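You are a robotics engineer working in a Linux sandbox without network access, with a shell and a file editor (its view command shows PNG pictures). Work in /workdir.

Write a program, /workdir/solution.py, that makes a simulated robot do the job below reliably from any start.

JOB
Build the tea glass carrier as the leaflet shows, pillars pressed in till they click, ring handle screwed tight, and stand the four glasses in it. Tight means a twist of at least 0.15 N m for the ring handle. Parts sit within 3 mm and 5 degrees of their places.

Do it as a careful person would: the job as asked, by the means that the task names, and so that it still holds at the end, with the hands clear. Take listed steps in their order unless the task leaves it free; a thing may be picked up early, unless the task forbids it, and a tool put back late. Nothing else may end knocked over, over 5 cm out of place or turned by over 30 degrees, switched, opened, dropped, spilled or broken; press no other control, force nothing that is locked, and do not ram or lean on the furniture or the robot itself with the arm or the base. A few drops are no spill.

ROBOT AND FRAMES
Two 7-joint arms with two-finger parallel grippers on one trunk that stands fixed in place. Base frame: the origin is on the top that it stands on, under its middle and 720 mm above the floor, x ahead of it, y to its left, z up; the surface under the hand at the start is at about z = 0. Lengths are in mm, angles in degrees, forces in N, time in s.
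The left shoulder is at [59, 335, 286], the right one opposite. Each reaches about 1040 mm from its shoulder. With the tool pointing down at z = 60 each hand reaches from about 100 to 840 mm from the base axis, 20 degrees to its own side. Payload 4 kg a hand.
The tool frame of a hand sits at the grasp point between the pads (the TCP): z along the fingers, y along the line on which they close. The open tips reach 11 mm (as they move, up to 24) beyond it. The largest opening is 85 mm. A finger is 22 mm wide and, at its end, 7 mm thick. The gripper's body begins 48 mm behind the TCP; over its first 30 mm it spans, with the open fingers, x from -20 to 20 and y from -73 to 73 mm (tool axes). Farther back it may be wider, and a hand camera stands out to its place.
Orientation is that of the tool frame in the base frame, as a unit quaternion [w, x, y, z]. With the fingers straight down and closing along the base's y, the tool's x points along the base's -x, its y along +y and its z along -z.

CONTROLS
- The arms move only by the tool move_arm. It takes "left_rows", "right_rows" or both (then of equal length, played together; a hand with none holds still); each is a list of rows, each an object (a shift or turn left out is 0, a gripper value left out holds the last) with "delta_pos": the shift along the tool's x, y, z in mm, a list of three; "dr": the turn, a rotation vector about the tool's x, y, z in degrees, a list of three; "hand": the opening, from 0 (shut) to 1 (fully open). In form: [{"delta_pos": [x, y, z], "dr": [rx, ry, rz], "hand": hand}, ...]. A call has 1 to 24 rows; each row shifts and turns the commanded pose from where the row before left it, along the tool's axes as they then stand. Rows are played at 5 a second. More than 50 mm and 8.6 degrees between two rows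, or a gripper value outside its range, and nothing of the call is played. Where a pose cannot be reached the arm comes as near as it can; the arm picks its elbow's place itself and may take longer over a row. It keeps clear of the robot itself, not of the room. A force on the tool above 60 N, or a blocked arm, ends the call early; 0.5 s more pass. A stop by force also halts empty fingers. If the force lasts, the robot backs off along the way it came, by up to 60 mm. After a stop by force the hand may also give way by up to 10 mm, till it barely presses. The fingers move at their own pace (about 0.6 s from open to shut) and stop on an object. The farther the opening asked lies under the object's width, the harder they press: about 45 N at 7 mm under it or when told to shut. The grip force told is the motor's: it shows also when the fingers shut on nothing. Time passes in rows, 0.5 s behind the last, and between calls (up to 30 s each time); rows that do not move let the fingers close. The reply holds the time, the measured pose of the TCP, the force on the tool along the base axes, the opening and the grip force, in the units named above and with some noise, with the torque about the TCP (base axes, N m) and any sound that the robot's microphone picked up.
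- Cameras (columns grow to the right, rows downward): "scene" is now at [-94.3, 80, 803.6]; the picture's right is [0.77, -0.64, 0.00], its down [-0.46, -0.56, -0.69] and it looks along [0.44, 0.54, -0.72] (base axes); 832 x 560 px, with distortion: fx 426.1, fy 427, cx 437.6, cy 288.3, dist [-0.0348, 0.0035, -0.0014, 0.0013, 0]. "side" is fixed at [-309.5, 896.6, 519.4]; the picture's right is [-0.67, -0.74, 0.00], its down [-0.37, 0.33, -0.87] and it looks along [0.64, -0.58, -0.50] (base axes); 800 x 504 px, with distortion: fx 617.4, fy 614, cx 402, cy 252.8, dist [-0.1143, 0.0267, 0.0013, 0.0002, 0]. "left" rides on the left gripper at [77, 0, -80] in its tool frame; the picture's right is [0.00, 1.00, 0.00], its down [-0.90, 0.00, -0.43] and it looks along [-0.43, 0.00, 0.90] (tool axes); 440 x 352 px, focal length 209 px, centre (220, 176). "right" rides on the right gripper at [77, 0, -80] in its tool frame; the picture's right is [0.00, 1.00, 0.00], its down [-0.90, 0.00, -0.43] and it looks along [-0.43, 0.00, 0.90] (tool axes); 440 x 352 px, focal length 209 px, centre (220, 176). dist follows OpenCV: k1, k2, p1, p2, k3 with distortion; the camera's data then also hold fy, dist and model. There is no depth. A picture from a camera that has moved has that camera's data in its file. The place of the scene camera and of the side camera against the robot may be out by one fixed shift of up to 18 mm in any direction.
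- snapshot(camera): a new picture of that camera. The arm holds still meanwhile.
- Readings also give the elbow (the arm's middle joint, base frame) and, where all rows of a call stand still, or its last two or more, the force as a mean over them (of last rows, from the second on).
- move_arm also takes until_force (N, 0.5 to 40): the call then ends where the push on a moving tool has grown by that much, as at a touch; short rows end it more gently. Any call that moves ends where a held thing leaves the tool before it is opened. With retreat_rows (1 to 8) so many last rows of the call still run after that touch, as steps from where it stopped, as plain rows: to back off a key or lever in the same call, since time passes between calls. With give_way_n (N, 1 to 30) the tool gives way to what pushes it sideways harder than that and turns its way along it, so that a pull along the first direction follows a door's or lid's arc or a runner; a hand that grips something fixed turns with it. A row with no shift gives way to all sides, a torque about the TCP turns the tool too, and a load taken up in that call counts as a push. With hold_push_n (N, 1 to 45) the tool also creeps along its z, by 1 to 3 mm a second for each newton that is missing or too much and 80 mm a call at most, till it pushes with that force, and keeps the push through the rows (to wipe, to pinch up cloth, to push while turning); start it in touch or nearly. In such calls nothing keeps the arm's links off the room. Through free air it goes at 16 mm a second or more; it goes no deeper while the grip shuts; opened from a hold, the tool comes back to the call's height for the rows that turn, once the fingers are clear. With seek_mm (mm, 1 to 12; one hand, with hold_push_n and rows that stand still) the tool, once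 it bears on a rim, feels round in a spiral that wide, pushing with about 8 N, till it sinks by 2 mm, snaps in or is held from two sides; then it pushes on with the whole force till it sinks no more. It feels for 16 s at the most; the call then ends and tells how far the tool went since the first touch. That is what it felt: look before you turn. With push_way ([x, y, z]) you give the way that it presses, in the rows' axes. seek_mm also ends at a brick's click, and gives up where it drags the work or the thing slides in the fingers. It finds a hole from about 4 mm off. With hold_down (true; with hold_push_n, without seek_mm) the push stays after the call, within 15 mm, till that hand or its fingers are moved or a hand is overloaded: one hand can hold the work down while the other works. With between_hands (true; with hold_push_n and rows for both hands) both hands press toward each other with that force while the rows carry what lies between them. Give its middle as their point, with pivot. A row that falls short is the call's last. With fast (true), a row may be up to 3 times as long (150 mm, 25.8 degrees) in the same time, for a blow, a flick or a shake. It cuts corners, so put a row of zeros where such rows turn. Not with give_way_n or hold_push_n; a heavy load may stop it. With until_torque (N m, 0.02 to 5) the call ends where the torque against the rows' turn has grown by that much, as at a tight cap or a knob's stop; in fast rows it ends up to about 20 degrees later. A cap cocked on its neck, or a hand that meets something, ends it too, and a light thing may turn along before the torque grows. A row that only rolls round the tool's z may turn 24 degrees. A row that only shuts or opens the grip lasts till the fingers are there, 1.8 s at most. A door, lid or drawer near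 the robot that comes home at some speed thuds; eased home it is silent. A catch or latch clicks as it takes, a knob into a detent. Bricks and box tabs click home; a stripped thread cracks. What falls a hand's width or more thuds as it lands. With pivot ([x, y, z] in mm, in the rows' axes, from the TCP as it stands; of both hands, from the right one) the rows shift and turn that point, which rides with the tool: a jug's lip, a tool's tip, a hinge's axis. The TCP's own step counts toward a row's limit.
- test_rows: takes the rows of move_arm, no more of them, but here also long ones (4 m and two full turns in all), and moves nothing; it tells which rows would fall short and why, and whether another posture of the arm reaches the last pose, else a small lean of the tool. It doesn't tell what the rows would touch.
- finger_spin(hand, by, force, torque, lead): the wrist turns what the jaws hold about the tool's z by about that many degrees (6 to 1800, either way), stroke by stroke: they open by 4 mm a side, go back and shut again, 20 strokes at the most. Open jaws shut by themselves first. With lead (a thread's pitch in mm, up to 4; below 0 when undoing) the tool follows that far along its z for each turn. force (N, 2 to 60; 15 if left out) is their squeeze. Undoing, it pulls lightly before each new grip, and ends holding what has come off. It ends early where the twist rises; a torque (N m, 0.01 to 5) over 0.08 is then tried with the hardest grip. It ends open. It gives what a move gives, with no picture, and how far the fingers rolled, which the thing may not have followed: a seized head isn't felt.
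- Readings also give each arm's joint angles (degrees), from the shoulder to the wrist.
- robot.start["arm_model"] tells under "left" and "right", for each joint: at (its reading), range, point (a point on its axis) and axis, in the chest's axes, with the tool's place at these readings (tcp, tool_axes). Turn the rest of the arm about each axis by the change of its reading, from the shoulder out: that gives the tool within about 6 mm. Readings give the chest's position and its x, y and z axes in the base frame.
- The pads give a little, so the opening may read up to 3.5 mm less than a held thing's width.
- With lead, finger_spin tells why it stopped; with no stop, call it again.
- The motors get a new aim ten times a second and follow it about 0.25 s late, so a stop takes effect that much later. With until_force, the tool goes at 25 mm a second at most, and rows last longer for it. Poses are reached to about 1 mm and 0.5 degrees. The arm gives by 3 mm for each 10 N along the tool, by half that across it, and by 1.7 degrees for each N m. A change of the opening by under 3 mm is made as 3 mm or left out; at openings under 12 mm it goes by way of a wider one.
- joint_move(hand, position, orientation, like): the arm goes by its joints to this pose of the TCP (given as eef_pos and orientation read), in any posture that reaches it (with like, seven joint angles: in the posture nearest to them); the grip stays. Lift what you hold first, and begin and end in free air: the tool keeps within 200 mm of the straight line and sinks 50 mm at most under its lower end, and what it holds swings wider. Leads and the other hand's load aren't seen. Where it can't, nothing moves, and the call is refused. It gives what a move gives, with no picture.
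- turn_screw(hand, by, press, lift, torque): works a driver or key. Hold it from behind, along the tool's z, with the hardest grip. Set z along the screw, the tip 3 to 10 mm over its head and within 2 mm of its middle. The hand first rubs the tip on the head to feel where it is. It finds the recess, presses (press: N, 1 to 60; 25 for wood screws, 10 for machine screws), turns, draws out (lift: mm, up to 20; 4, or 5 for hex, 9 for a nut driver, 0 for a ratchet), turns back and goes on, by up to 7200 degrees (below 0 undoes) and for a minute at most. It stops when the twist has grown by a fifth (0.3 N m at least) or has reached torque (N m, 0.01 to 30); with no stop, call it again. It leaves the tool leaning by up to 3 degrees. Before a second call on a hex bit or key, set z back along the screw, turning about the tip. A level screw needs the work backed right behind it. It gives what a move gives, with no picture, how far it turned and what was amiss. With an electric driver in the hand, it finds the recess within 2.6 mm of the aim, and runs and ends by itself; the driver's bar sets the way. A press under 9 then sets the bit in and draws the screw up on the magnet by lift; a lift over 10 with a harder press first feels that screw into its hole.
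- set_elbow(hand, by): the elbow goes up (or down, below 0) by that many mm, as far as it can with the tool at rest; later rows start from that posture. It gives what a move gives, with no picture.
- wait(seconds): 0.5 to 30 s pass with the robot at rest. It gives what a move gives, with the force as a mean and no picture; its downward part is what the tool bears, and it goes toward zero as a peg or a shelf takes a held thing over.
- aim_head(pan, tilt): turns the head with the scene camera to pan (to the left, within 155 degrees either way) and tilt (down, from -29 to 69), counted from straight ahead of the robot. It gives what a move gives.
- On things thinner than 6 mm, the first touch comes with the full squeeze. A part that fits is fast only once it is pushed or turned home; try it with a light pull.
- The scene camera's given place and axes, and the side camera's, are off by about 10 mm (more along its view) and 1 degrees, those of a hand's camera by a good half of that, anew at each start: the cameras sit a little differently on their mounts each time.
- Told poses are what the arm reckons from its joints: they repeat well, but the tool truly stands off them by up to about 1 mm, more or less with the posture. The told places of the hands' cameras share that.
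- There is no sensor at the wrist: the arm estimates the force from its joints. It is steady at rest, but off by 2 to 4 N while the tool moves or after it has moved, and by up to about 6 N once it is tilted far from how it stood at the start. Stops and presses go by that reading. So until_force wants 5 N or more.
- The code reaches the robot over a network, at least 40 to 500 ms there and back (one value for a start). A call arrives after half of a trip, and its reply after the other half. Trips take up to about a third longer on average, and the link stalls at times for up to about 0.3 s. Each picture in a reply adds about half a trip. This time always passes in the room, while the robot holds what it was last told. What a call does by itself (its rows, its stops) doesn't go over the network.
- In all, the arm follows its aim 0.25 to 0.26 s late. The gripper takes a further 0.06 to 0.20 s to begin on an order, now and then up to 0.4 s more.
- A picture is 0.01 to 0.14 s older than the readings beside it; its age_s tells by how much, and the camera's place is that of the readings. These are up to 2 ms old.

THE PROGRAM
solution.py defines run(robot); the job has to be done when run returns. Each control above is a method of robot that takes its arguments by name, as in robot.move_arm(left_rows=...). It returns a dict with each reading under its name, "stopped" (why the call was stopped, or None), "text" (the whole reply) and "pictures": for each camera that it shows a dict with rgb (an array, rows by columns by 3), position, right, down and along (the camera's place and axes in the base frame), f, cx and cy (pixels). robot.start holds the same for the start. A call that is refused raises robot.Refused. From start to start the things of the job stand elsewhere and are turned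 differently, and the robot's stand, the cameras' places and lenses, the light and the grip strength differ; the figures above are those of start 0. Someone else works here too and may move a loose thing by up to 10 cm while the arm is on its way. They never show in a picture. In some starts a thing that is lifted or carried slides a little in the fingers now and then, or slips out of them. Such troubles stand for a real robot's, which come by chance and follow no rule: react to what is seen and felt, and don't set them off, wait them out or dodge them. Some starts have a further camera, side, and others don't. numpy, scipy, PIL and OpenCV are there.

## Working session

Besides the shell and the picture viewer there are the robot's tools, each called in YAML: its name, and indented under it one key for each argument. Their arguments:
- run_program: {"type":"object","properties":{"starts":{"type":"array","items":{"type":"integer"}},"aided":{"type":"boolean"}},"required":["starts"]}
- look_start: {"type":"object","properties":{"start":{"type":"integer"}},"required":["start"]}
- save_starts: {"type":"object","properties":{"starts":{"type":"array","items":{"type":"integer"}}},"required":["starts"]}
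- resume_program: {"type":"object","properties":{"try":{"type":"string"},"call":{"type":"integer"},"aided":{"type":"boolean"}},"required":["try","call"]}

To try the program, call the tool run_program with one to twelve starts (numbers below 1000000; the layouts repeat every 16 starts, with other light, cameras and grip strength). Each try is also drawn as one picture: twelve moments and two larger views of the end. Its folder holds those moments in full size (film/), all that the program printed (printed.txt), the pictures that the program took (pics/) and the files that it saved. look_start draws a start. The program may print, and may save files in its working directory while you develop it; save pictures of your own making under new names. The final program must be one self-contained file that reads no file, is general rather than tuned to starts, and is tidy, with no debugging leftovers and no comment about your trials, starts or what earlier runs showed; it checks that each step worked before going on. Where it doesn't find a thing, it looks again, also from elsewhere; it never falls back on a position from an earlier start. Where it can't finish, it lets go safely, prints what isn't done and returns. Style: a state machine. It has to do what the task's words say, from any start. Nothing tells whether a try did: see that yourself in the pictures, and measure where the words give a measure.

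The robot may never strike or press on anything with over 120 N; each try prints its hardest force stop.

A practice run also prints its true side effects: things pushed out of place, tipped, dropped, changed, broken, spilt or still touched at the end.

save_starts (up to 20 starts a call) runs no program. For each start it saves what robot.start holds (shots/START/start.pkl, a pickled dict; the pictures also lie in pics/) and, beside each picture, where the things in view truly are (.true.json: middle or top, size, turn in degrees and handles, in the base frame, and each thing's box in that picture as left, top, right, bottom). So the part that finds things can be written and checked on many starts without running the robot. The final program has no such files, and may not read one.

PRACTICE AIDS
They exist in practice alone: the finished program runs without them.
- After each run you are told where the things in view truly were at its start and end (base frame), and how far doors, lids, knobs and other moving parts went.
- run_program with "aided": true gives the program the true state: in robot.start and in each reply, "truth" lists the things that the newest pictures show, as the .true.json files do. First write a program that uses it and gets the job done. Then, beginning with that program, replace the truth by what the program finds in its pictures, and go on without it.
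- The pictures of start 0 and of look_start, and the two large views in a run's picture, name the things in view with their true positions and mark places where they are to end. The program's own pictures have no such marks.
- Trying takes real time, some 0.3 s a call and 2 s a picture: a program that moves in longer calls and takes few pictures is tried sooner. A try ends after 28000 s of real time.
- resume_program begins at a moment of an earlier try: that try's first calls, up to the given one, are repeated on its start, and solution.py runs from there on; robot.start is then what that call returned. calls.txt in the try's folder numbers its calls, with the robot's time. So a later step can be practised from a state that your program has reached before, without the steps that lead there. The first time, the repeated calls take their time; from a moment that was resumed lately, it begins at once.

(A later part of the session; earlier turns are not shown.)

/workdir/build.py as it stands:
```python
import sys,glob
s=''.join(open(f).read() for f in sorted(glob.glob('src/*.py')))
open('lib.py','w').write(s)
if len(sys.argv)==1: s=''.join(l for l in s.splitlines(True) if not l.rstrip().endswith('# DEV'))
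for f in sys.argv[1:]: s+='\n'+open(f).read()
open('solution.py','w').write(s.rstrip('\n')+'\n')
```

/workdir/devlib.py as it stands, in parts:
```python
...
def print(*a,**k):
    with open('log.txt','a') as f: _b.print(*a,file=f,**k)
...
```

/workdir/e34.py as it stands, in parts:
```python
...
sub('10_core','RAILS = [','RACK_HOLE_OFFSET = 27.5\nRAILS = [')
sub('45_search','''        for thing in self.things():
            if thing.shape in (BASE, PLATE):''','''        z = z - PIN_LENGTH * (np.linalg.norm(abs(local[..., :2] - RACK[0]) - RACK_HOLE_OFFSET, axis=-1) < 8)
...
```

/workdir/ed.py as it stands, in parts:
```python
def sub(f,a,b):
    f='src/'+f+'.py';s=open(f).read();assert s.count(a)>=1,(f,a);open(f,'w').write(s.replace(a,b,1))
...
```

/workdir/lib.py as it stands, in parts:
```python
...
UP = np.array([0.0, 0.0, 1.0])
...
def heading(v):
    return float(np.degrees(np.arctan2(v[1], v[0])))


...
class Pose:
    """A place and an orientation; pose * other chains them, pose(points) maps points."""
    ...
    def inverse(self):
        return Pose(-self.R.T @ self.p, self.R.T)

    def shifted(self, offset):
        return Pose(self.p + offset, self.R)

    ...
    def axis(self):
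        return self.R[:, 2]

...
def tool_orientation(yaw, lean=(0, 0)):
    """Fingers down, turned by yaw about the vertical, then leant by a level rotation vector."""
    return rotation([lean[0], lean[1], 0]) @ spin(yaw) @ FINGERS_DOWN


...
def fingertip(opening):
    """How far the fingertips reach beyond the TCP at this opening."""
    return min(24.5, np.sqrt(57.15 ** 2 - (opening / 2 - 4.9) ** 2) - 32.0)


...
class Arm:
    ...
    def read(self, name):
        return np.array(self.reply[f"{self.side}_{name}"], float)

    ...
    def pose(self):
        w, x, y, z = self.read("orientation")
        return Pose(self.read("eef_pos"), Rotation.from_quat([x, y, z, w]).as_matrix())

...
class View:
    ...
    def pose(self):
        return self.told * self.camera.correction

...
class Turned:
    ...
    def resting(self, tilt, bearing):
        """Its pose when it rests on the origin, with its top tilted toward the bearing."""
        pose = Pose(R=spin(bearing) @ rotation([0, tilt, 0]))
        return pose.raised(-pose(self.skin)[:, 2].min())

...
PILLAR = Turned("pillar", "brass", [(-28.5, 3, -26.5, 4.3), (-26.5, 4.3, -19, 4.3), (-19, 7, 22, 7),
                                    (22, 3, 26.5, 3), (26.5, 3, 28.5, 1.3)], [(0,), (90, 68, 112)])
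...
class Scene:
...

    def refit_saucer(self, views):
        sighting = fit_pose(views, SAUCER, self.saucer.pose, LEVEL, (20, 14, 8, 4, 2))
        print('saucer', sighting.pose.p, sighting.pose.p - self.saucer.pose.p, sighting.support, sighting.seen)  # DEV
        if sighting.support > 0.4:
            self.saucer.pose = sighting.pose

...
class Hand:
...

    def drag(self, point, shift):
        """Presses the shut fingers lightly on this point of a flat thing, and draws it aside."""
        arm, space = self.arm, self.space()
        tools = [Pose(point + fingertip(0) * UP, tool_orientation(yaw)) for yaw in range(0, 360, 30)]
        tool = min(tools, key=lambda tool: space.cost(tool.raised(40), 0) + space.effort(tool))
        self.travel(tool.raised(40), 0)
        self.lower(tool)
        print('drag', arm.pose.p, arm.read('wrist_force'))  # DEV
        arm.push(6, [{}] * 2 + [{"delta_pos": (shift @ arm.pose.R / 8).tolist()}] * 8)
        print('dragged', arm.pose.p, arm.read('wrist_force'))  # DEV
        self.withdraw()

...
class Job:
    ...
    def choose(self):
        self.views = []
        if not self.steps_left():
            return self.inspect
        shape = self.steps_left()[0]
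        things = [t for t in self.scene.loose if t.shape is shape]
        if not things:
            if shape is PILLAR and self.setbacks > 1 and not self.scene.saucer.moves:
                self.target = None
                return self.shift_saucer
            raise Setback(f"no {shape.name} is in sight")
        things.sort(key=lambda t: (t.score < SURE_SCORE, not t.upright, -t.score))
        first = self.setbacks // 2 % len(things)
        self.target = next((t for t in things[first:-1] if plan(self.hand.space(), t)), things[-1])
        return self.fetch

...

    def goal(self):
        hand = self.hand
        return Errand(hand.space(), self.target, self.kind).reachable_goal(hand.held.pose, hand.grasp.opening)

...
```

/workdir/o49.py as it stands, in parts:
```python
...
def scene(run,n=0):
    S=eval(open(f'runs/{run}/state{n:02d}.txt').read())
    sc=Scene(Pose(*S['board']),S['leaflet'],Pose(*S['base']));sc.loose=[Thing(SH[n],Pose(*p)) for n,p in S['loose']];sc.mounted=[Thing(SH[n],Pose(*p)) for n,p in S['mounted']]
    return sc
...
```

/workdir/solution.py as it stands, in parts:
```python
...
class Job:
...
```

View /workdir/v/a.png

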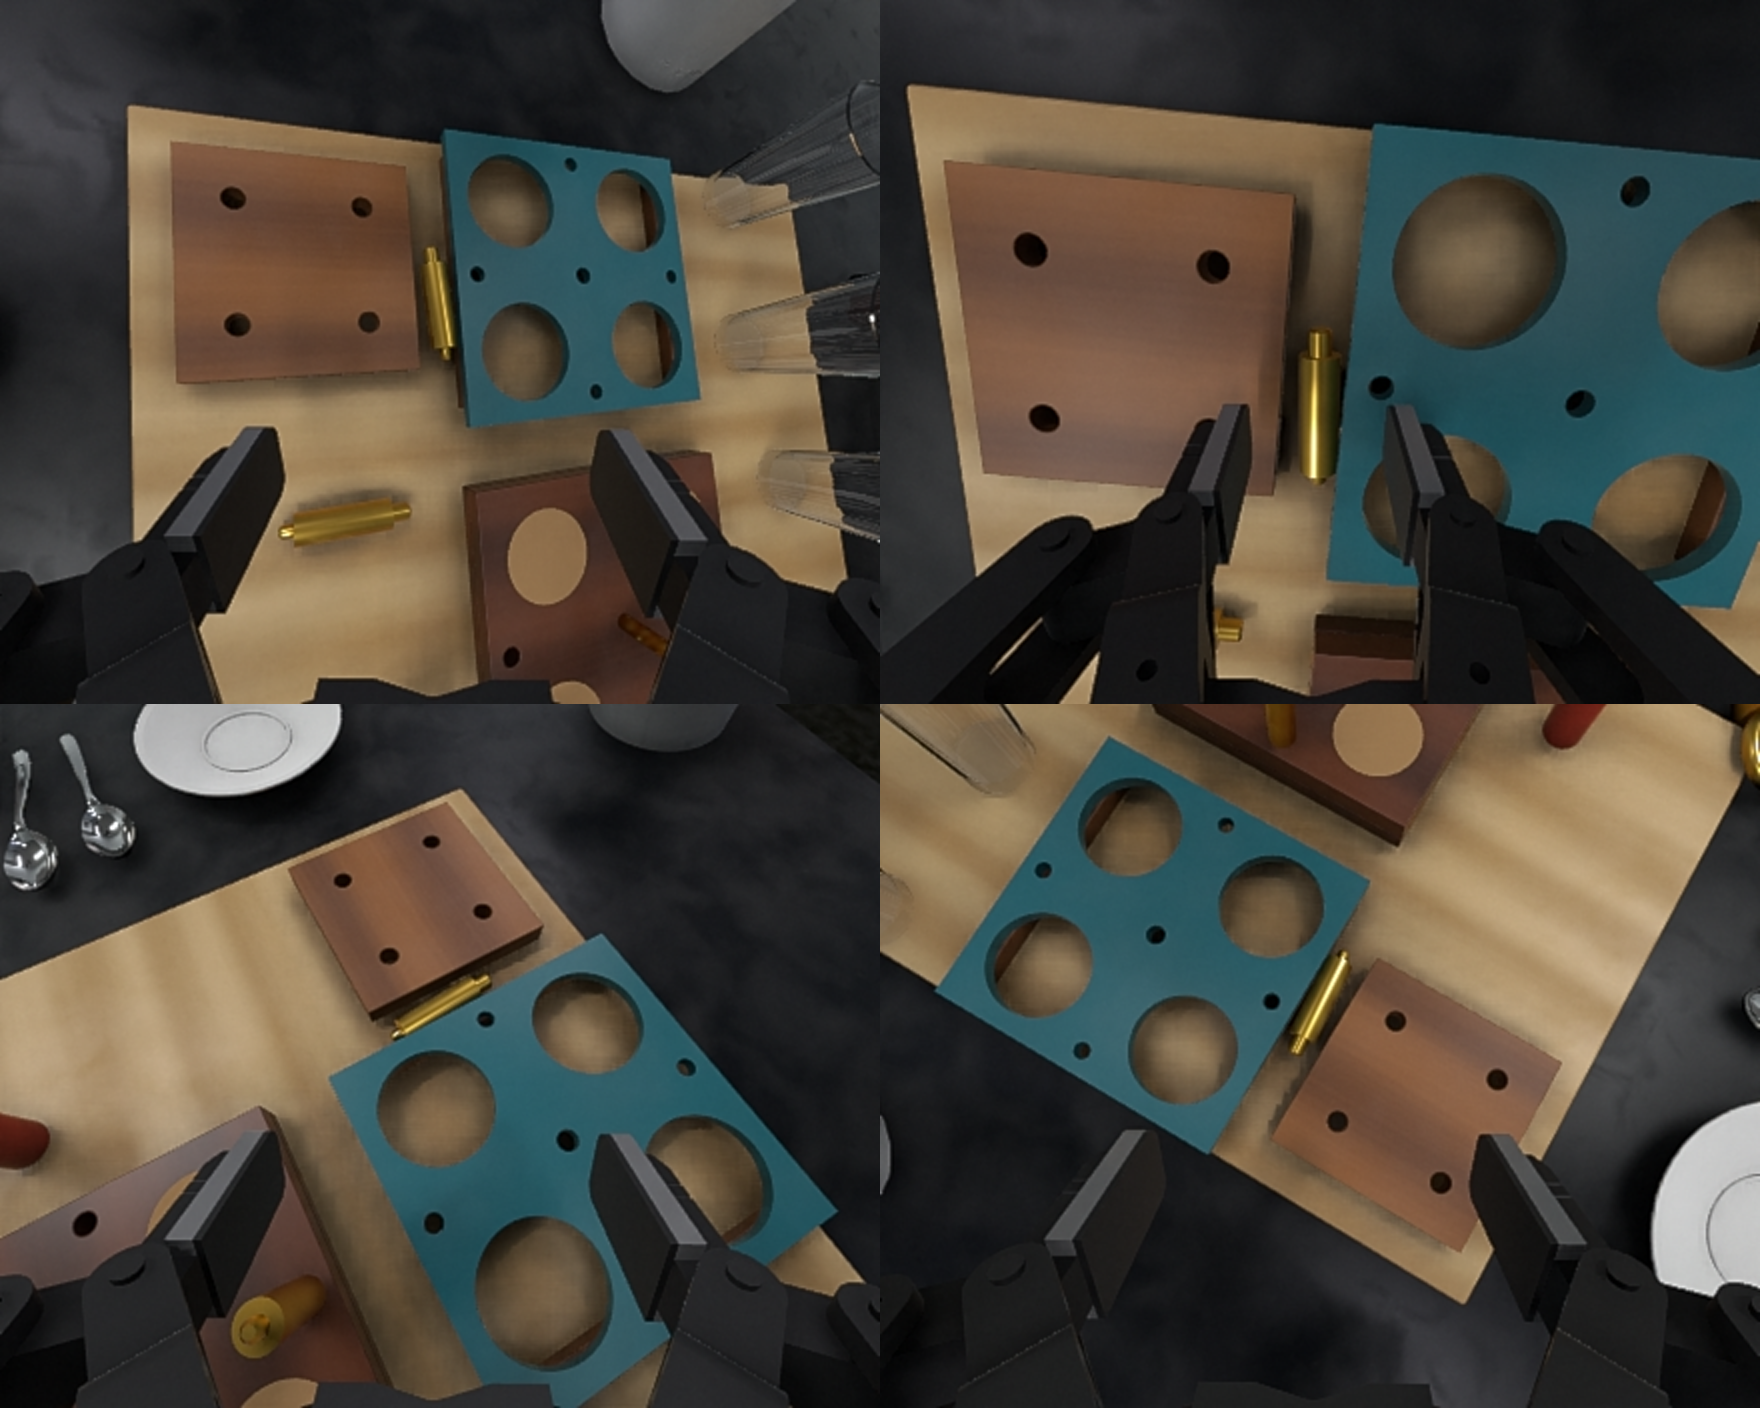

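```bash
cd /workdir; cat src/10_core.py; cat src/20_arm.py; cat t_sauc.py; cat mkresume.py; cat t_drop3.py
```

```text
"""Builds the tea glass carrier and stands the four glasses in it.

The left arm does the work with its hand camera; the right arm keeps out of the way.
Lengths are in mm and angles in degrees, in the robot's base frame unless said otherwise.
"""
import copy
import itertools
from collections import namedtuple
from contextlib import suppress
from enum import Enum
from functools import cache, cached_property, lru_cache, partial

import cv2
import numpy as np
from scipy.spatial.distance import cdist
from scipy.spatial.transform import Rotation

# ---------------------------------------------------------------------------------------------
# The kit
# ---------------------------------------------------------------------------------------------

BOARD_HALF, BOARD_HEIGHT = (170.0, 215.0), 9.0
RACK = ((-97.5, -145.5), (50.0, 50.0), 12.0)        # what is fixed on the board: middle, half size, height
RACK_HOLE_OFFSET = 27.5
RAILS = [((-93.0, y), (65.0, 16.0), 10.0) for y in (-64.0, 64.0)]
TEA_THINGS = [((110.0, 355.0), (252.0, 80.0), 122.0), ((138.0, 385.0), (224.0, 80.0), 168.0),       # beside the board
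              ((58.0, -335.0), (38.0, 72.0), 14.0), ((260.0, -320.0), (105.0, 68.0), 98.0),
              ((220.0, -430.0), (145.0, 70.0), 130.0)]
SAUCER_PLACE = (-67.0, -330.0, 9.0)
LEAFLET_HALF_WIDTH, LEAFLET_LENGTH, LEAFLET_LEAN = 215.0, 326.0, 35.0
SQUARE = 75.0                       # half the side of the base and of the plate
BASE_HEIGHT = 20.0
SEAT_OFFSET, CORK_RADIUS = 40.0, 22.1
CORK_COLOUR = np.array([170.0, 134.0, 87.0])
SOCKET_OFFSET, SOCKET_RADIUS = 64.0, 4.0
PIN_LENGTH, PLATE_LEVEL, SLEEVE_LEVEL = 9.0, 48.0, 98.0     # levels of their tops over the base
ROD_RADIUS, ROD_HEIGHT = 4.0, 107.0
PLATE_THICKNESS, BIG_HOLE_RADIUS = 6.0, 25.6
CORNERS = np.array([[1, 1, 0], [-1, 1, 0], [-1, -1, 0], [1, -1, 0]], float)
SIDES = np.array([[1, 0, 0], [0, 1, 0], [-1, 0, 0], [0, -1, 0]], float)

UP = np.array([0.0, 0.0, 1.0])
FINGERS_DOWN = np.diag([-1.0, 1.0, -1.0])
MAX_OPENING = 85.0
CAMERA_PLACE = np.array([77.0, 0.0, -80.0])


class Setback(Exception):
    """A step did not work; the state machine looks at the scene again and retries."""


class OutOfReach(Setback):
    """The arm came only part of the way."""


# ---------------------------------------------------------------------------------------------
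# Geometry
# ---------------------------------------------------------------------------------------------

def norm(v):
    return float(np.linalg.norm(v))


def unit(v):
    v = np.asarray(v, float)
    return v / np.maximum(np.linalg.norm(v, axis=-1, keepdims=True), 1e-9)


def rotation(vector):
    """The matrix of a rotation vector."""
    return cv2.Rodrigues(np.radians(np.asarray(vector, float)))[0]


def rotation_vector(matrix):
    return Rotation.from_matrix(matrix).as_rotvec(degrees=True)


def spin(yaw):
    return rotation([0, 0, yaw])


def heading(v):
    return float(np.degrees(np.arctan2(v[1], v[0])))


def wrapped(angle):
    return (angle + 180) % 360 - 180


def angle_between(a, b):
    return float(np.degrees(np.arccos(np.clip(unit(a) @ unit(b), -1, 1))))


def swing(a, b):
    """The rotation vector of the shortest turn that takes direction a to direction b."""
    return unit(np.cross(a, b)) * angle_between(a, b)


def circle(count):
    t = np.linspace(0, 2 * np.pi, count, endpoint=False)
    return np.c_[np.cos(t), np.sin(t), np.zeros(count)]


class Pose:
    """A place and an orientation; pose * other chains them, pose(points) maps points."""

    def __init__(self, p=(0, 0, 0), R=np.eye(3)):
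        self.p, self.R = np.array(p, float), np.array(R, float)

    def __mul__(self, other):
        return Pose(self(other.p), self.R @ other.R)

    def __call__(self, points):
        return np.asarray(points, float) @ self.R.T + self.p

    def inverse(self):
        return Pose(-self.R.T @ self.p, self.R.T)

    def shifted(self, offset):
        return Pose(self.p + offset, self.R)

    def raised(self, height):
        return self.shifted(height * UP)

    def at_height(self, z):
        return self.raised(z - self.p[2])

    def nudged(self, change):
        """Shifted by change[:3] and turned about its own origin by change[3:]."""
        return Pose(self.p + change[:3], rotation(change[3:6]) @ self.R)

    @property
    def axis(self):
        return self.R[:, 2]

    @property
    def yaw(self):
        return heading(self.R[:, 0])

    @property
    def tilt(self):
        return angle_between(self.axis, UP)


def tool_orientation(yaw, lean=(0, 0)):
    """Fingers down, turned by yaw about the vertical, then leant by a level rotation vector."""
    return rotation([lean[0], lean[1], 0]) @ spin(yaw) @ FINGERS_DOWN


def tool_angles(R):
    """The lean (two numbers) and the yaw of a tool orientation."""
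    lean = swing(-UP, R[:, 2])
    return np.array([lean[0], lean[1], heading((rotation(lean).T @ R @ FINGERS_DOWN)[:, 0])])


def fingertip(opening):
    """How far the fingertips reach beyond the TCP at this opening."""
    return min(24.5, np.sqrt(57.15 ** 2 - (opening / 2 - 4.9) ** 2) - 32.0)


@lru_cache(maxsize=64)
def hand_boxes(opening):
    """The hand as boxes (low corner, high corner) in the tool frame, those of the fingertips first."""
    tip, half = fingertip(opening), opening / 2

    def span(z):
        return np.interp(z, (-85, tip - 46), (max(68, half + 31), half + 31))

    finger = [((-11, half, tip - 8), (11, half + 8, tip)),
              ((-11, half, tip - 38), (11, half + 14, tip - 8)),
              ((-15, half, tip - 52), (15, span(tip - 52), tip - 38)),
              ((-17, half, -48), (17, span(-48), tip - 52))]
    fingers = [box for a, b in finger for box in ((a, b), ((a[0], -b[1], a[2]), (b[0], -a[1], b[2])))]
    body = [((-20, -span(low), low), (20, span(low), high)) for low, high in ((-62, -48), (-100, -62))]
    body += [((-38, -38, -190), (38, 38, -85)),
             ((-62, -62, -380), (62, 62, -190)),
             ((-54, -19, -122), (-30, 19, -78)),
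             ((30, -14, -120), (96, 14, -76)),
             ((30, -48, -168), (74, 48, -128))]
    return np.array(fingers + body, float)


@cache
def swept_tips(width, opening):
    """Points that the fingertips pass, in the tool frame, as they shut from this opening to this width."""
    return np.array([(x, side * (w / 2 + y), fingertip(w) - z) for w in np.linspace(width, opening, 3)
                     for x in (-11, -4, 4, 11) for y in (0, 8) for z in (0, 8) for side in (-1, 1)])


def box_corners(boxes):
    pick = np.array(list(itertools.product((0, 1), repeat=3)))
    return boxes[:, pick, np.arange(3)]


# ---------------------------------------------------------------------------------------------
# Motion
# ---------------------------------------------------------------------------------------------

class Arm:
    """Moves one arm through poses in the base frame and keeps its newest readings."""

    UPPER_ARM, FOREARM, HAND = 420.8, 314.3, 309.6
    EASY_POSTURE = [0, 10, 0, 90, 0, 80, 0]
    ROWS_PER_CALL = 24

    def __init__(self, robot, side):
        self.robot, self.side = robot, side
        model = robot.start["arm_model"][side]
        self.shoulder = np.add(model["point"][1], robot.start["chest position"])
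        self.roll_sign = np.sign(np.dot(model["axis"][6], np.array(model["tool_axes"])[2]))
        self.reply = robot.start
        self.aim = self.pose
        self.clicks = 0

    def read(self, name):
        return np.array(self.reply[f"{self.side}_{name}"], float)

    @property
    def pose(self):
        w, x, y, z = self.read("orientation")
        return Pose(self.read("eef_pos"), Rotation.from_quat([x, y, z, w]).as_matrix())

    @property
    def opening(self):
        return float(self.read("gripper_width"))

    @cached_property
    def column(self):
        """Points of the arm's own foot and shoulder."""
        return np.vstack([(46 if drop > 60 else 54) * circle(20) + self.shoulder - drop * UP
                          for drop in range(-45, 286, 15)])

    def wrist(self, pose):
        return pose.p - self.HAND * pose.axis - self.shoulder

    def roll(self, pose, near=0.0):
        """The last joint's angle at this pose with the elbow up, within half a turn of near."""
        return wrapped(heading(self.wrist(pose)) - 180 - tool_angles(pose.R)[2] - near) + near

    def elbow(self, pose):
        """The elbow's highest place, from the shoulder, for this pose."""
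        wrist = self.wrist(pose)
        distance, level = norm(wrist), norm(wrist[:2])
        rise = np.arctan2(wrist[2], level) + np.arccos(np.clip(
            (self.UPPER_ARM ** 2 + distance ** 2 - self.FOREARM ** 2) / (2 * self.UPPER_ARM * distance), -1, 1))
        return self.UPPER_ARM * np.r_[np.cos(rise) * wrist[:2] / level, np.sin(rise)]

    def strain(self, pose):
        """Near 0 for a pose in easy reach, 1 or more for one at a joint's limit or where the wrist may flip."""
        wrist = self.wrist(pose)
        distance = norm(wrist)
        if not 245 < distance < 725 or norm(wrist[:2]) < 120:
            return 9.0
        forearm, across = unit(wrist - self.elbow(pose)), unit(np.cross(UP, wrist))
        bend = angle_between(forearm, pose.axis)
        twist = abs(heading([np.cross(across, forearm) @ pose.axis, across @ pose.axis]))
        return max(0.0, (290 - distance) / 38, (distance - 670) / 50, (bend - 95) / 18, (30 - bend) / 15,
                   (twist - 55) / 35, (abs(self.roll(pose)) + twist / 3 - 135) / 35)

    @property
    def flipped(self):
        """Whether the wrist or the shoulder has gone over into a posture with little room to turn."""
        joints = self.read("joint angles")
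        return joints[5] < 0 or abs(joints[[0, 2, 4]]).max() > 125

    def skirt(self, pose, height):
        """The way from this pose up to this height, bent outward where a held thing would meet the shoulder."""
        out = (pose.p - self.shoulder) * [1, 1, 0]
        aside = max(0.0, 180 - norm(out)) * unit(out)
        return [pose.at_height(max(pose.p[2], min(height, 185))), pose.shifted(aside).at_height(height)]

    def path(self, poses, step, turn):
        """Poses on the way from the present aim through these, at most step and turn apart.

        Place, lean and yaw change evenly, and the yaw goes the way round that the wrist allows.
        """
        here = np.r_[self.aim.p, tool_angles(self.aim.R)]
        roll = self.roll(self.aim, self.roll_sign * self.read("joint angles")[6])
        here[5] = heading(self.wrist(self.aim)) - 180 - roll
        way = []
        for pose in poses:
            change = np.r_[pose.p, tool_angles(pose.R)] - here
            change[5] = wrapped(change[5])
            if abs(change[5]) > 15:
                change[5] = heading(self.wrist(pose)) - 180 - self.roll(pose) - here[5]
            count = int(np.ceil(max(norm(change[:3]) / step, norm(change[3:]) / turn, 1e-6)))
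            for c in np.linspace(here, here + change, count + 1)[1:]:
                way.append(Pose(c[:3], tool_orientation(c[5], c[3:5])))
            here = here + change
        return way

    @staticmethod
    def _rows(start, way):
        steps = [a.inverse() * b for a, b in zip([start] + way, way)]
        return [{"delta_pos": s.p.tolist(), "dr": rotation_vector(s.R).tolist()} for s in steps]

    def play(self, rows, **options):
        self.reply = self.robot.move_arm(**{f"{self.side}_rows": rows}, **options)
        self.clicks += "snap" in self.reply["text"]
        return self.reply

    def can_reach(self, *poses):
        """Whether the arm can go through these poses from where it is."""
        step, turn = 120.0, 40.0
        while len(way := self.path(poses, step, turn)) > self.ROWS_PER_CALL:
            step, turn = 1.3 * step, 1.3 * turn
        try:
            reply = self.robot.test_rows(**{f"{self.side}_rows": self._rows(self.aim, way)})
        except self.robot.Refused:
            return False
        return "fall short" not in reply["text"]

    def move(self, *poses, step=40.0, turn=7.0, opening=None, **options):
        """Goes through the poses. Returns whether a touch that was asked for ended the move."""
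        way = self.path(poses, step, turn)
        way += way[-1:] * (not options)
        calls = int(np.ceil(len(way) / (self.ROWS_PER_CALL if options else 14)))
        for call, indices in enumerate(np.array_split(np.arange(len(way)), calls)):
            if call and not options:
                self.raise_elbow()
            part = [way[k] for k in indices]
            rows = self._rows(self.aim, part)
            if opening is not None:
                rows[0]["hand"] = opening / MAX_OPENING
            reply = self.play(rows, **options)
            error = part[-1].inverse() * self.pose
            on_course = norm(error.p) < 1.3 and norm(rotation_vector(error.R)) < 0.5
            self.aim = part[-1] if on_course and not reply["stopped"] else self.pose
            if reply["stopped"] and "as was asked" in reply["stopped"]:
                return True
            if reply["stopped"]:
                raise Setback(f"the move was stopped ({reply['stopped']})")
            if "out of reach" in reply["text"]:
                self.aim = self.pose
                if norm(error.p) > 8 or norm(rotation_vector(error.R)) > 3:
                    raise OutOfReach("a pose is out of reach")
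        return False

    def push(self, force, rows, **options):
        """Plays the rows while pushing straight down with this force."""
        reply = self.play(rows, hold_push_n=force, push_way=(-UP @ self.pose.R).tolist(), **options)
        self.aim = self.pose
        return reply

    def settle(self, pose, within=0.45):
        """Trims away what is left between the measured pose and this one."""
        for _ in range(3):
            error = self.pose.inverse() * pose
            if norm(error.p) < within and norm(rotation_vector(error.R)) < 0.3:
                break
            self.aim = self.pose
            self.move(pose)
        self.aim = pose

    def grip(self, opening):
        """Drives the fingers toward this opening and returns the one that they reach."""
        self.play([{"hand": float(np.clip(opening / MAX_OPENING, 0, 1))}])
        return self.opening

    def raise_elbow(self):
        """Takes the elbow back up if it has sunk toward the things on the table."""
        sunk = (self.shoulder + self.elbow(self.aim))[2] - self.read("elbow")[2]
        if sunk > 70:
            with suppress(self.robot.Refused):
                self.reply = self.robot.set_elbow(hand=self.side, by=sunk - 10)
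            print('elbow', round(sunk), self.read('elbow')[2], self.pose.p - self.aim.p, self.read('joint angles'))  # DEV
            self.aim = self.pose

    def rise(self, height, step=30.0):
        """Goes straight up to this height, or as far as the arm can."""
        with suppress(OutOfReach):
            if height > self.aim.p[2] + 1:
                self.move(self.aim.at_height(height), step=step)

    def unwind(self, place):
        """Goes by the joints toward an easy posture, with the fingers down at this place high above the things."""
        print('UNWIND', self.read('joint angles'))  # DEV
        self.rise(330)
        if self.aim.p[2] < 280:
            self.move(Pose(self.aim.p + 60 * UP, tool_orientation(tool_angles(self.aim.R)[2])))
            self.rise(330)
        x, y, z, w = Rotation.from_matrix(tool_orientation(heading(place - self.shoulder) - 180)).as_quat()
        for posture in ({"like": self.EASY_POSTURE}, {}, {"like": self.EASY_POSTURE}):
            with suppress(self.robot.Refused):
                self.reply = self.robot.joint_move(hand=self.side, position=list(place), orientation=[w, x, y, z],
                                                   **posture)
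                if posture:
                    break
        print('UNWOUND', self.read('joint angles'), self.pose.p)  # DEV
        self.aim = self.pose

    def release(self, opening):
        """Opens the fingers; the arm then relaxes, and goes on from where that leaves it."""
        self.grip(opening)
        self.aim = self.pose


_MODEL={'left': {'at': [-31.18, 22.76, 11.92, 83.24, -4.78, 74.46, -136.43], 'range': [[-175.0, 175.0], [-126.0, 126.0], [-175.0, 175.0], [2.0, 145.0], [-175.0, 175.0], [-117.0, 117.0], [-175.0, 175.0]], 'point': [[60.0, 330.0, -128.3], [57.2, 334.6, 0.0], [123.5, 382.2, 194.0], [197.4, 419.6, 387.5], [347.5, 553.1, 331.3], [421.7, 623.2, 303.0], [421.9, 623.1, 135.5]], 'axis': [[0.0, 0.0, -1.0], [-0.5177, 0.8555, 0.0], [0.331, 0.2003, 0.9221], [-0.6695, 0.7385, 0.0799], [0.6994, 0.6629, -0.2673], [-0.688, 0.7257, -0.0004], [0.0007, 0.0001, -1.0]], 'slides': [False, False, False, False, False, False, False], 'tcp': [422.0, 623.1, -6.5], 'tool_axes': [[-1.0, 0.0016, -0.0007], [0.0016, 1.0, 0.0001], [0.0007, 0.0001, -1.0]]}, 'right': {'at': [48.24, 24.46, -0.04, 82.46, -0.02, 73.06, 131.7], 'range': [[-175.0, 175.0], [-126.0, 126.0], [-175.0, 175.0], [2.0, 145.0], [-175.0, 175.0], [-117.0, 117.0], [-175.0, 175.0]], 'point': [[60.0, -330.0, -128.3], [64.0, -333.6, 0.0], [126.8, -272.9, 191.5], [180.0, -203.6, 383.0], [308.0, -50.5, 322.4], [375.3, 25.2, 291.6], [375.1, 25.5, 124.1]], 'axis': [[0.0, 0.0, 1.0], [-0.7459, 0.666, 0.0], [-0.2757, -0.3088, -0.9103], [-0.7464, 0.6655, 0.0003], [-0.6367, -0.7142, 0.291], [-0.7463, 0.6656, 0.0007], [0.0002, -0.0008, 1.0]], 'slides': [False, False, False, False, False, False, False], 'tcp': [375.1, 25.6, -17.9], 'tool_axes': [[-1.0, 0.0005, 0.0002], [0.0005, 1.0, 0.0008], [-0.0002, 0.0008, -1.0]]}}
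def run(robot):
    import pickle
    robot.start.setdefault('arm_model',_MODEL)
    job=Job(robot);job.hand=None
    def begin():
        job.arm.release(85);job.arm.rise(250)
        job.find_board()
        job.look_at_carrier()
        while job.steps_left() and (part:=job.part_in_seat()): job.scene.mounted.append(part);print('found seated',part.shape.name)
        return job.survey
    job.make_room=begin
    ch=Job.choose
    def choose(self):
        if len(self.scene.mounted)>=4: return self.finish
        return ch(self)
    Job.choose=choose
    job.run()
import sys,subprocess
run,n=sys.argv[1],int(sys.argv[2])
txt=open(f'runs/{run}/state{n:02d}.txt').read();t=eval(txt)['t']
call=[l.split()[0] for l in open(f'runs/{run}/calls.txt') if abs(float(l.split()[1])-t)<0.06][0]
open('t_resume.py','w').write('_S='+txt+'''
def run(robot):
    robot.start.setdefault('arm_model',_S['model'])
    job=Job(robot);SH={s.name:s for s in STEPS}
    job.camera.correction=Pose(*_S['corr']);job.camera.gain=np.array(_S['gain'],np.float32);job.camera.slack=3
    sc=job.scene=Scene(Pose(*_S['board']),_S['leaflet'],Pose(*_S['base']))
    sc.loose=[Thing(SH[n],Pose(*p)) for n,p in _S['loose']];sc.mounted=[Thing(SH[n],Pose(*p)) for n,p in _S['mounted']]
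    job.hand=Hand(job.arm,job.camera,sc)
    job.make_room=job.choose;job.run()
''')
subprocess.run(['python3','build.py','devlib.py','t_resume.py']+sys.argv[3:]);print('call',call)
# ---- drop stress test
_DROP={}; _PEND=[None]
_tr=Hand.travel
def _tr2(self,goal,opening=None):
    _LAST['hand']=self
    if self.held and _DROP.get(self.held.shape.name):
        k=_DROP[self.held.shape.name].pop(0)
        if k: _PEND[0]=k
    try: return _tr(self,goal,opening)
    finally: _PEND[0]=None
Hand.travel=_tr2
_pl3=Arm.play
def _pl4(self,rows,**o):
    if _PEND[0] is not None and self.side=='left':
        k=_PEND[0]
        if k<len(rows):
            _PEND[0]=None;w=self.opening
            rows=rows[:k+3];rows[k]=dict(rows[k],hand=min(1,(w+10)/85))
            _pl3(self,rows);print('DROPPED',_LAST['hand'].held.shape.name,self.pose.p)
            _pl3(self,[{'hand':max(0,(w-12)/85)}]);self.aim=self.pose
            raise Setback('dropped on purpose')
        _PEND[0]-=len(rows)
    return _pl3(self,rows,**o)
Arm.play=_pl4
_ch2=Job.choose
def _ch3(self):
    if len(self.scene.mounted)>=_STOP: return self.finish
    return _ch2(self)
_ch3.__name__='choose';Job.choose=_ch3
_STOP=7
def run(robot):
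    rng=np.random.default_rng(int(np.asarray(robot.start['pictures']['left']['rgb']).sum())%100000)
    r=lambda:int(rng.integers(1,6))
    _DROP.update({'pillar':[r(),r(),r(),0,r()],'ring handle':[0]*int(rng.integers(0,2))+[r(),0,r()]});print(_DROP)
    Job(robot).run()
```

```bash
cd /workdir; cat ed.py; python3 - <<'E'
from ed import *
sub('10_core','''RAILS = [((-93.0, y), (65.0, 16.0), 10.0) for y in (-64.0, 64.0)]
''','''RAILS = [((-93.0, y), (65.0, 16.0), 10.0) for y in (-64.0, 64.0)]
GROOVE_Y, GROOVE_ENDS = -87.8, (-175.0, -30.0)      # between the rack and a rail; just wide enough for a pillar
''')
sub('45_search','''    def refit_saucer(self, views):''','''    def in_groove(self, thing):
        """Whether a pillar lies in the groove beside the rack, where no finger gets at its sides or its ends."""
        local = self.board.inverse() * thing.pose
        return (thing.shape is PILLAR and abs(local.axis[1]) < 0.25 < abs(local.axis[0]) and
                abs(local.p[1] - GROOVE_Y) < 4 and GROOVE_ENDS[0] < local.p[0] < GROOVE_ENDS[1])

    def refit_saucer(self, views):''')
sub('60_hand','''    def drag(self, point, shift):
        """Presses the shut fingers lightly on this point of a flat thing, and draws it aside."""
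        arm, space = self.arm, self.space()
        tools = [Pose(point + fingertip(0) * UP, tool_orientation(yaw)) for yaw in range(0, 360, 30)]
''','''    def drag(self, point, shift, turns=range(0, 360, 30)):
        """Presses the shut fingers lightly on this point of a lying thing, and draws it along."""
        arm, space = self.arm, self.space()
        tools = [Pose(point + fingertip(0) * UP, tool_orientation(heading(shift) + turn)) for turn in turns]
''')
sub('60_hand','''(shift @ arm.pose.R / 8).tolist()}] * 8)''','''(shift @ arm.pose.R / 20).tolist()}] * 20)''')
sub('70_job','''            return self.shift_saucer
        due = thing''','''            return self.shift_saucer
        if self.scene.in_groove(thing):
            return self.clear_groove
        due = thing''')
sub('70_job','''    def goal(self):''','''    def clear_groove(self):
        """Draws a pillar lengthwise out of the groove, to the gap between the plate and the base."""
        board, pillar = self.scene.board, self.target
        x = board.inverse()(pillar.pose.p)[0]
        self.hand.drag(board([x, GROOVE_Y, 2 * PILLAR.radius]), -x * board.R[:, 0], (0, 180))
        pillar.pose = PILLAR.resting(90, heading(pillar.pose.axis)).shifted(board([0, GROOVE_Y, 0]))
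        return self.fetch

    def goal(self):''')
E
ls runs/047_start8009/state*; for f in runs/047_start8009/state0[0-3]*; do python3 -c "
import sys
S=eval(open('$f').read());print('$f',S['t'],len(S['mounted']))"; done; grep -n "state" devlib.py | head
```

```text
def sub(f,a,b):
    f='src/'+f+'.py';s=open(f).read();assert s.count(a)>=1,(f,a);open(f,'w').write(s.replace(a,b,1))
def between(f,a,b,new):
    f='src/'+f+'.py';s=open(f).read();i=s.index(a);j=s.index(b,i+1) if b else len(s);open(f,'w').write(s[:i]+new+s[j:])
runs/047_start8009/state00.txt
runs/047_start8009/state00_1.txt
runs/047_start8009/state00_2.txt
runs/047_start8009/state00_3.txt
runs/047_start8009/state01.txt
runs/047_start8009/state01_4.txt
runs/047_start8009/state02.txt
runs/047_start8009/state02_5.txt
runs/047_start8009/state02_6.txt
runs/047_start8009/state02_7.txt
runs/047_start8009/state02_8.txt
runs/047_start8009/state03.txt
runs/047_start8009/state03_10.txt
runs/047_start8009/state03_11.txt
runs/047_start8009/state03_12.txt
runs/047_start8009/state03_13.txt
runs/047_start8009/state03_14.txt
runs/047_start8009/state03_15.txt
runs/047_start8009/state03_16.txt
runs/047_start8009/state03_17.txt
runs/047_start8009/state03_9.txt
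runs/047_start8009/state00.txt 109.7 0
runs/047_start8009/state00_1.txt 250.3 0
runs/047_start8009/state00_2.txt 436.3 0
runs/047_start8009/state00_3.txt 628.5 0
runs/047_start8009/state01.txt 716.2 1
runs/047_start8009/state01_4.txt 875.2 1
runs/047_start8009/state02.txt 951.0 2
runs/047_start8009/state02_5.txt 1120.3 2
runs/047_start8009/state02_6.txt 1412.6 2
runs/047_start8009/state02_7.txt 1627.7 2
runs/047_start8009/state02_8.txt 1824.8 2
runs/047_start8009/state03.txt 1919.3 3
runs/047_start8009/state03_10.txt 2219.6 3
runs/047_start8009/state03_11.txt 2382.0 3
runs/047_start8009/state03_12.txt 2565.2 3
runs/047_start8009/state03_13.txt 2752.5 3
runs/047_start8009/state03_14.txt 2941.8 3
runs/047_start8009/state03_15.txt 3111.3 3
runs/047_start8009/state03_16.txt 3282.1 3
runs/047_start8009/state03_17.txt 3467.5 3
runs/047_start8009/state03_9.txt 2056.3 3
45:    open('state%02d%s.txt'%(len(sc.mounted),'_%d'%self.all_setbacks if self.setbacks else ''),'w').write(repr(d))
```

```bash
cd /workdir; cat > t_stop4.py <<'E'
_chx=Job.choose
def _chy(self):
    if len(self.scene.mounted)>=5: return self.finish
    return _chx(self)
_chy.__name__='choose';Job.choose=_chy
E
python3 mkresume.py 047_start8009 3 t_stop4.py; tail -12 solution.py | cut -c1-150
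```

```text
call 1053
    job=Job(robot);SH={s.name:s for s in STEPS}
    job.camera.correction=Pose(*_S['corr']);job.camera.gain=np.array(_S['gain'],np.float32);job.camera.slack=3
    sc=job.scene=Scene(Pose(*_S['board']),_S['leaflet'],Pose(*_S['base']))
    sc.loose=[Thing(SH[n],Pose(*p)) for n,p in _S['loose']];sc.mounted=[Thing(SH[n],Pose(*p)) for n,p in _S['mounted']]
    job.hand=Hand(job.arm,job.camera,sc)
    job.make_room=job.choose;job.run()

_chx=Job.choose
def _chy(self):
    if len(self.scene.mounted)>=5: return self.finish
    return _chx(self)
_chy.__name__='choose';Job.choose=_chy
```

resume_program:
  try: "047_start8009"
  call: 1053
  aided: true

```text
start 8009: the program ran to its end; ended at 3495 s after 759 calls; force stops 0; side effects: none; picture: runs/048_start8009/film.png
truly, at the start (base frame, mm): teal hole plate middle [249.0, 225.0, 22.0], turned -90.0 degrees; red sleeve middle [458.0, 107.0, 34.0], turned -41.0 degrees; tea glass middle [189.0, 365.0, 52.0], turned -70.0 degrees; tea glass middle [290.0, 358.0, 52.0], turned -179.0 degrees; tea glass middle [384.0, 380.0, 52.0], turned -90.0 degrees; tea glass middle [508.0, 390.0, 52.0], turned -79.0 degrees; brass pillar middle [217.0, 107.0, 41.0], turned -90.0 degrees; brass pillar middle [217.0, 52.0, 41.0], turned -90.0 degrees; brass pillar middle [272.0, 107.0, 41.0], turned -90.0 degrees; brass pillar middle [272.0, 52.0, 41.0], turned -90.0 degrees; ring handle middle [511.0, 7.0, 10.0], turned -45.0 degrees; mug middle [383.0, 575.0, 124.0], turned -128.0 degrees; mug middle [314.0, 582.0, 124.0], turned -114.0 degrees; tea cup middle [473.0, 581.0, 116.0], turned -97.0 degrees; tea cup middle [547.0, 573.0, 116.0], turned -92.0 degrees; serving tray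 middle [450.0, 650.0, 100.0], turned -90.0 degrees
truly, at the end (base frame, mm): teal hole plate middle [249.0, 226.0, 22.0], turned -90.0 degrees; red sleeve middle [458.0, 107.0, 34.0], turned -41.0 degrees; tea glass middle [189.0, 365.0, 52.0], turned -70.0 degrees; tea glass middle [290.0, 358.0, 52.0], turned -179.0 degrees; tea glass middle [384.0, 380.0, 52.0], turned -90.0 degrees; tea glass middle [508.0, 390.0, 52.0], turned -79.0 degrees; brass pillar middle [263.0, 143.0, 16.0], turned -86.0 degrees; brass pillar middle [493.0, 225.0, 49.0], turned -131.0 degrees; brass pillar middle [429.0, 289.0, 49.0], turned -150.0 degrees; brass pillar middle [365.0, 225.0, 49.0], turned -90.0 degrees; ring handle middle [511.0, 7.0, 10.0], turned -45.0 degrees; pale parts board middle [342.0, 225.0, 11.0], turned -90.0 degrees; tea bag middle [382.0, -325.0, 4.0], turned 24.0 degrees; saucer middle [275.0, -270.0, 9.0], turned -90.0 degrees; carrier base middle [429.0, 225.0, 73.0], turned -90.0 degrees; milk jug middle [480.0, -200.0, 50.0], turned 60.0 degrees
```

```bash
cd /workdir; head -60 runs/048_start8009/log.txt | cut -c1-200
```

```text
== choose 1919.3
== fetch 1919.3
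refit pillar [262.2  142.86  22.5 ] d [ 0.09  0.18 -1.71] tilt 76.0 sup 0.43 n 180 score 0.32
      v2 true-est [ 0.8  0.1 -6.5] tilt 90/76.0
MOUNT cost 100.0
LAY cost 100.0
MOUNT cost 100.0
LAY cost 100.0
Setback: the hand finds no way to the pillar.
== recover 1934.7
== survey 1941.8
board [342.2  224.58   8.99] 0.09831296014080443 0.8706896551724138
base [429.25 224.62  29.22] 0.06 sup 1.00 n 122
base [429.55 224.63  29.24] 0.09 sup 1.00 n 488
seated? pillar 5 [ 0.02 -1.82  1.84] tilt 1.4 score 0.00
plate [249.75 225.65  26.09] 0.3 0.98 [249.75 225.65  25.  ]
   plate [249.75 225.65  25.  ] 0 1.0
   sleeve [458.61 106.92  34.  ] 0 0.57
   ring handle [511.66   8.17  12.24] 98 0.54
   glass [384.43 380.88  51.5 ] 0 0.71
   glass [289.89 357.66  51.5 ] 0 0.7
   glass [508.48 390.64  51.5 ] 0 0.54
   glass [188.48 364.93  51.5 ] 0 0.52
   pillar [261.78 139.55  27.78] 68 0.37
== choose 2054.8
== fetch 2054.8
refit pillar [261.17 142.68  22.8 ] d [-0.61  3.13 -4.97] tilt 69.8 sup 0.49 n 184 score 0.37
      v23 true-est [ 1.8  0.3 -6.8] tilt 90/69.8
MOUNT cost 100.0
LAY cost 100.0
MOUNT cost 100.0
LAY cost 100.0
Setback: the hand finds no way to the pillar.
== recover 2089.9
== survey 2097.3
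board [342.49 224.4    9.  ] 0.11894156014181531 0.8706896551724138
base [429.39 224.46  29.24] 0.11 sup 1.00 n 122
base [429.62 224.57  29.25] 0.12 sup 0.99 n 488
seated? pillar 5 [-0.52 -1.72  1.95] tilt 1.4 score 0.00
plate [249.65 225.54  25.85] 0.4 0.97 [249.65 225.54  25.  ]
   plate [249.65 225.54  25.  ] 0 1.0
   sleeve [458.69 106.84  34.  ] 0 0.61
   ring handle [511.87   7.4   10.62] 100 0.58
   glass [384.57 379.67  51.5 ] 0 0.71
   glass [290.05 357.3   51.5 ] 0 0.7
   glass [508.73 389.93  51.51] 0 0.6
   glass [189.01 364.17  51.5 ] 0 0.53
   pillar [262.02 142.72  22.17] 73 0.35
== choose 2217.3
== fetch 2217.3
refit pillar [262.67 142.73  22.26] d [0.65 0.02 0.08] tilt 77.1 sup 0.54 n 180 score 0.40
      v44 true-est [ 0.3  0.3 -6.3] tilt 90/77.1
MOUNT cost 100.0
LAY cost 100.0
MOUNT cost 100.0
LAY cost 100.0
Setback: the hand finds no way to the pillar.
== recover 2250.0
== survey 2257.8
board [342.29 224.47   9.  ] 0.11231144100934368 0.8695652173913043
```

```bash
cd /workdir; python3 - <<'E'
from ed import *
sub('10_core','''GROOVE_Y, GROOVE_ENDS = -87.8, (-175.0, -30.0)      # between the rack and a rail; just wide enough for a pillar''',
'''GROOVE_Y, GROOVE_ENDS = -85.5, (-175.0, -35.0)      # the narrow gap between the rack and the plate on its rails''')
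sub('45_search','abs(local.p[1] - GROOVE_Y) < 4 and','abs(local.p[1] - GROOVE_Y) < 6 and')
sub('70_job','''        x = board.inverse()(pillar.pose.p)[0]
''','''        x, y, _ = board.inverse()(pillar.pose.p)
''')
sub('70_job','board([0, GROOVE_Y, 0]))','board([0, y, 0]))')
E
cat > t_stop4.py <<'E'
SETBACKS_IN_ALL=3
_chx=Job.choose
def _chy(self):
    if len(self.scene.mounted)>=5: return self.finish
    return _chx(self)
_chy.__name__='choose';Job.choose=_chy
E
python3 mkresume.py 047_start8009 3 t_stop4.py
```

```text
call 1053
```

resume_program:
  try: "047_start8009"
  call: 1053
  aided: true

```text
start 8009: the program ran to its end; ended at 2477 s after 274 calls; force stops 0; side effects: none; picture: runs/049_start8009/film.png
truly, at the start (base frame, mm): teal hole plate middle [249.0, 225.0, 22.0], turned -90.0 degrees; red sleeve middle [458.0, 107.0, 34.0], turned -41.0 degrees; tea glass middle [189.0, 365.0, 52.0], turned -70.0 degrees; tea glass middle [290.0, 358.0, 52.0], turned -179.0 degrees; tea glass middle [384.0, 380.0, 52.0], turned -90.0 degrees; tea glass middle [508.0, 390.0, 52.0], turned -79.0 degrees; brass pillar middle [217.0, 107.0, 41.0], turned -90.0 degrees; brass pillar middle [217.0, 52.0, 41.0], turned -90.0 degrees; brass pillar middle [272.0, 107.0, 41.0], turned -90.0 degrees; brass pillar middle [272.0, 52.0, 41.0], turned -90.0 degrees; ring handle middle [511.0, 7.0, 10.0], turned -45.0 degrees; mug middle [383.0, 575.0, 124.0], turned -128.0 degrees; mug middle [314.0, 582.0, 124.0], turned -114.0 degrees; tea cup middle [473.0, 581.0, 116.0], turned -97.0 degrees; tea cup middle [547.0, 573.0, 116.0], turned -92.0 degrees; serving tray middle [450.0, 650.0, 100.0], turned -90.0 degrees
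truly, at the end (base frame, mm): teal hole plate middle [249.0, 226.0, 22.0], turned -89.0 degrees; red sleeve middle [458.0, 107.0, 34.0], turned -41.0 degrees; tea glass middle [189.0, 365.0, 52.0], turned -70.0 degrees; tea glass middle [290.0, 358.0, 52.0], turned -179.0 degrees; tea glass middle [384.0, 380.0, 52.0], turned -90.0 degrees; tea glass middle [508.0, 390.0, 52.0], turned -79.0 degrees; brass pillar middle [310.0, 142.0, 16.0], turned -80.0 degrees; brass pillar middle [493.0, 225.0, 49.0], turned -131.0 degrees; brass pillar middle [429.0, 289.0, 49.0], turned -150.0 degrees; brass pillar middle [365.0, 225.0, 49.0], turned -90.0 degrees; ring handle middle [511.0, 7.0, 10.0], turned -45.0 degrees; carrier base middle [429.0, 225.0, 73.0], turned -90.0 degrees; pale parts board middle [342.0, 225.0, 11.0], turned -90.0 degrees; tea bag middle [382.0, -325.0, 4.0], turned 24.0 degrees; saucer middle [275.0, -270.0, 9.0], turned -90.0 degrees; milk jug middle [480.0, -200.0, 50.0], turned 60.0 degrees
```

```bash
cd /workdir; head -70 runs/049_start8009/log.txt | cut -c1-200
```

```text
== choose 1919.3
== fetch 1919.3
refit pillar [262.81 144.28  20.31] d [ 0.7   1.6  -3.91] tilt 97.8 sup 0.44 n 192 score 0.20
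      v2 true-est [ 0.2 -1.3 -4.3] tilt 90/97.8
== clear_groove 1934.7
lower [ 0.28  1.26 -1.09] [ 0.  -2.4  1.7] stopped in row 11 (left hand): the force on the tool changed by as much as was asked; the commanded pose now lies on the row's line, as far along as the tool
drag [263.1 139.9  46.4] [ 0.  -2.4  1.7]
dragged [343.7 139.   46. ] [-0.3 -1.8  4.6]
== fetch 1950.8
refit pillar [339.7  145.74  17.84] d [-2.71  1.34  1.85] tilt 85.0 sup 0.16 n 185 score -0.06
      v5 true-est [-32.4  -2.4   0. ] tilt 90/90.0
Setback: the pillar is not where it was.
== recover 1964.1
== survey 1970.9
board [342.29 224.59   9.  ] 0.07051995910518759 0.8695652173913043
base [429.3  224.64  29.22] 0.12 sup 1.00 n 122
base [429.66 224.68  29.23] 0.10 sup 1.00 n 488
seated? pillar 5 [-0.27 -1.75  1.87] tilt 1.4 score 0.00
plate [249.98 225.82  25.96] 0.3 0.98 [249.98 225.82  25.  ]
   plate [249.98 225.82  25.  ] 0 1.0
   sleeve [458.89 106.81  34.  ] 0 0.6
   ring handle [512.11   7.78  11.15] 97 0.54
   glass [384.53 380.84  51.5 ] 0 0.72
   glass [289.96 357.59  51.5 ] 0 0.7
   glass [508.55 390.73  51.5 ] 0 0.55
   glass [188.26 364.98  51.5 ] 0 0.53
   pillar [309.98 142.77  18.96] 82 0.35
== choose 2083.1
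== fetch 2083.1
refit pillar [310.26 141.91  16.76] d [ 0.28 -0.86 -2.2 ] tilt 90.2 sup 0.70 n 195 score 0.55
      v26 true-est [-0.3  0.1 -0.8] tilt 90/90.2
MOUNT cost 100.0
LAY cost 100.0
MOUNT cost 100.0
LAY cost 100.0
Setback: the hand finds no way to the pillar.
== recover 2118.9
== survey 2126.3
board [342.49 224.66   9.  ] 0.08645972966965083 0.8608695652173913
base [429.54 224.68  29.23] 0.10 sup 1.00 n 122
base [429.64 224.59  29.25] 0.14 sup 0.99 n 488
seated? pillar 5 [-0.28 -1.75  1.82] tilt 1.2 score 0.00
plate [249.86 225.81  25.36] 0.1 0.99 [249.86 225.81  25.  ]
   plate [249.86 225.81  25.  ] 0 1.0
   sleeve [459.11 106.62  34.  ] 0 0.53
   ring handle [512.04   6.68  10.06] 101 0.52
   glass [384.47 380.78  51.5 ] 0 0.74
   glass [289.7  357.72  51.5 ] 0 0.72
   glass [507.82 389.53  51.5 ] 0 0.56
   glass [188.17 365.31  51.51] 0 0.52
   pillar [308.85 141.39  22.3 ] 71 0.41
== choose 2255.1
== fetch 2255.1
refit pillar [310.18 142.29  17.1 ] d [ 1.33  0.91 -5.2 ] tilt 87.6 sup 0.74 n 197 score 0.53
      v47 true-est [-0.2 -0.3 -1.1] tilt 90/87.6
MOUNT cost 100.0
LAY cost 100.0
MOUNT cost 100.0
LAY cost 100.0
Setback: the hand finds no way to the pillar.
== recover 2285.4
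== survey 2292.9
board [342.55 224.28   9.  ] 0.14252707117457303 0.8620689655172413
base [429.4  224.38  29.25] 0.18 sup 1.00 n 122
base [429.65 224.49  29.26] 0.12 sup 1.00 n 486
seated? pillar 5 [ 0.07 -1.82  2.6 ] tilt 1.5 score 0.00
plate [249.74 225.74  26.16] 0.3 0.98 [249.74 225.74  25.  ]
   plate [249.74 225.74  25.  ] 0 1.0
   sleeve [458.78 106.6   34.  ] 0 0.57
   ring handle [511.93   7.02  10.08] 98 0.52
```

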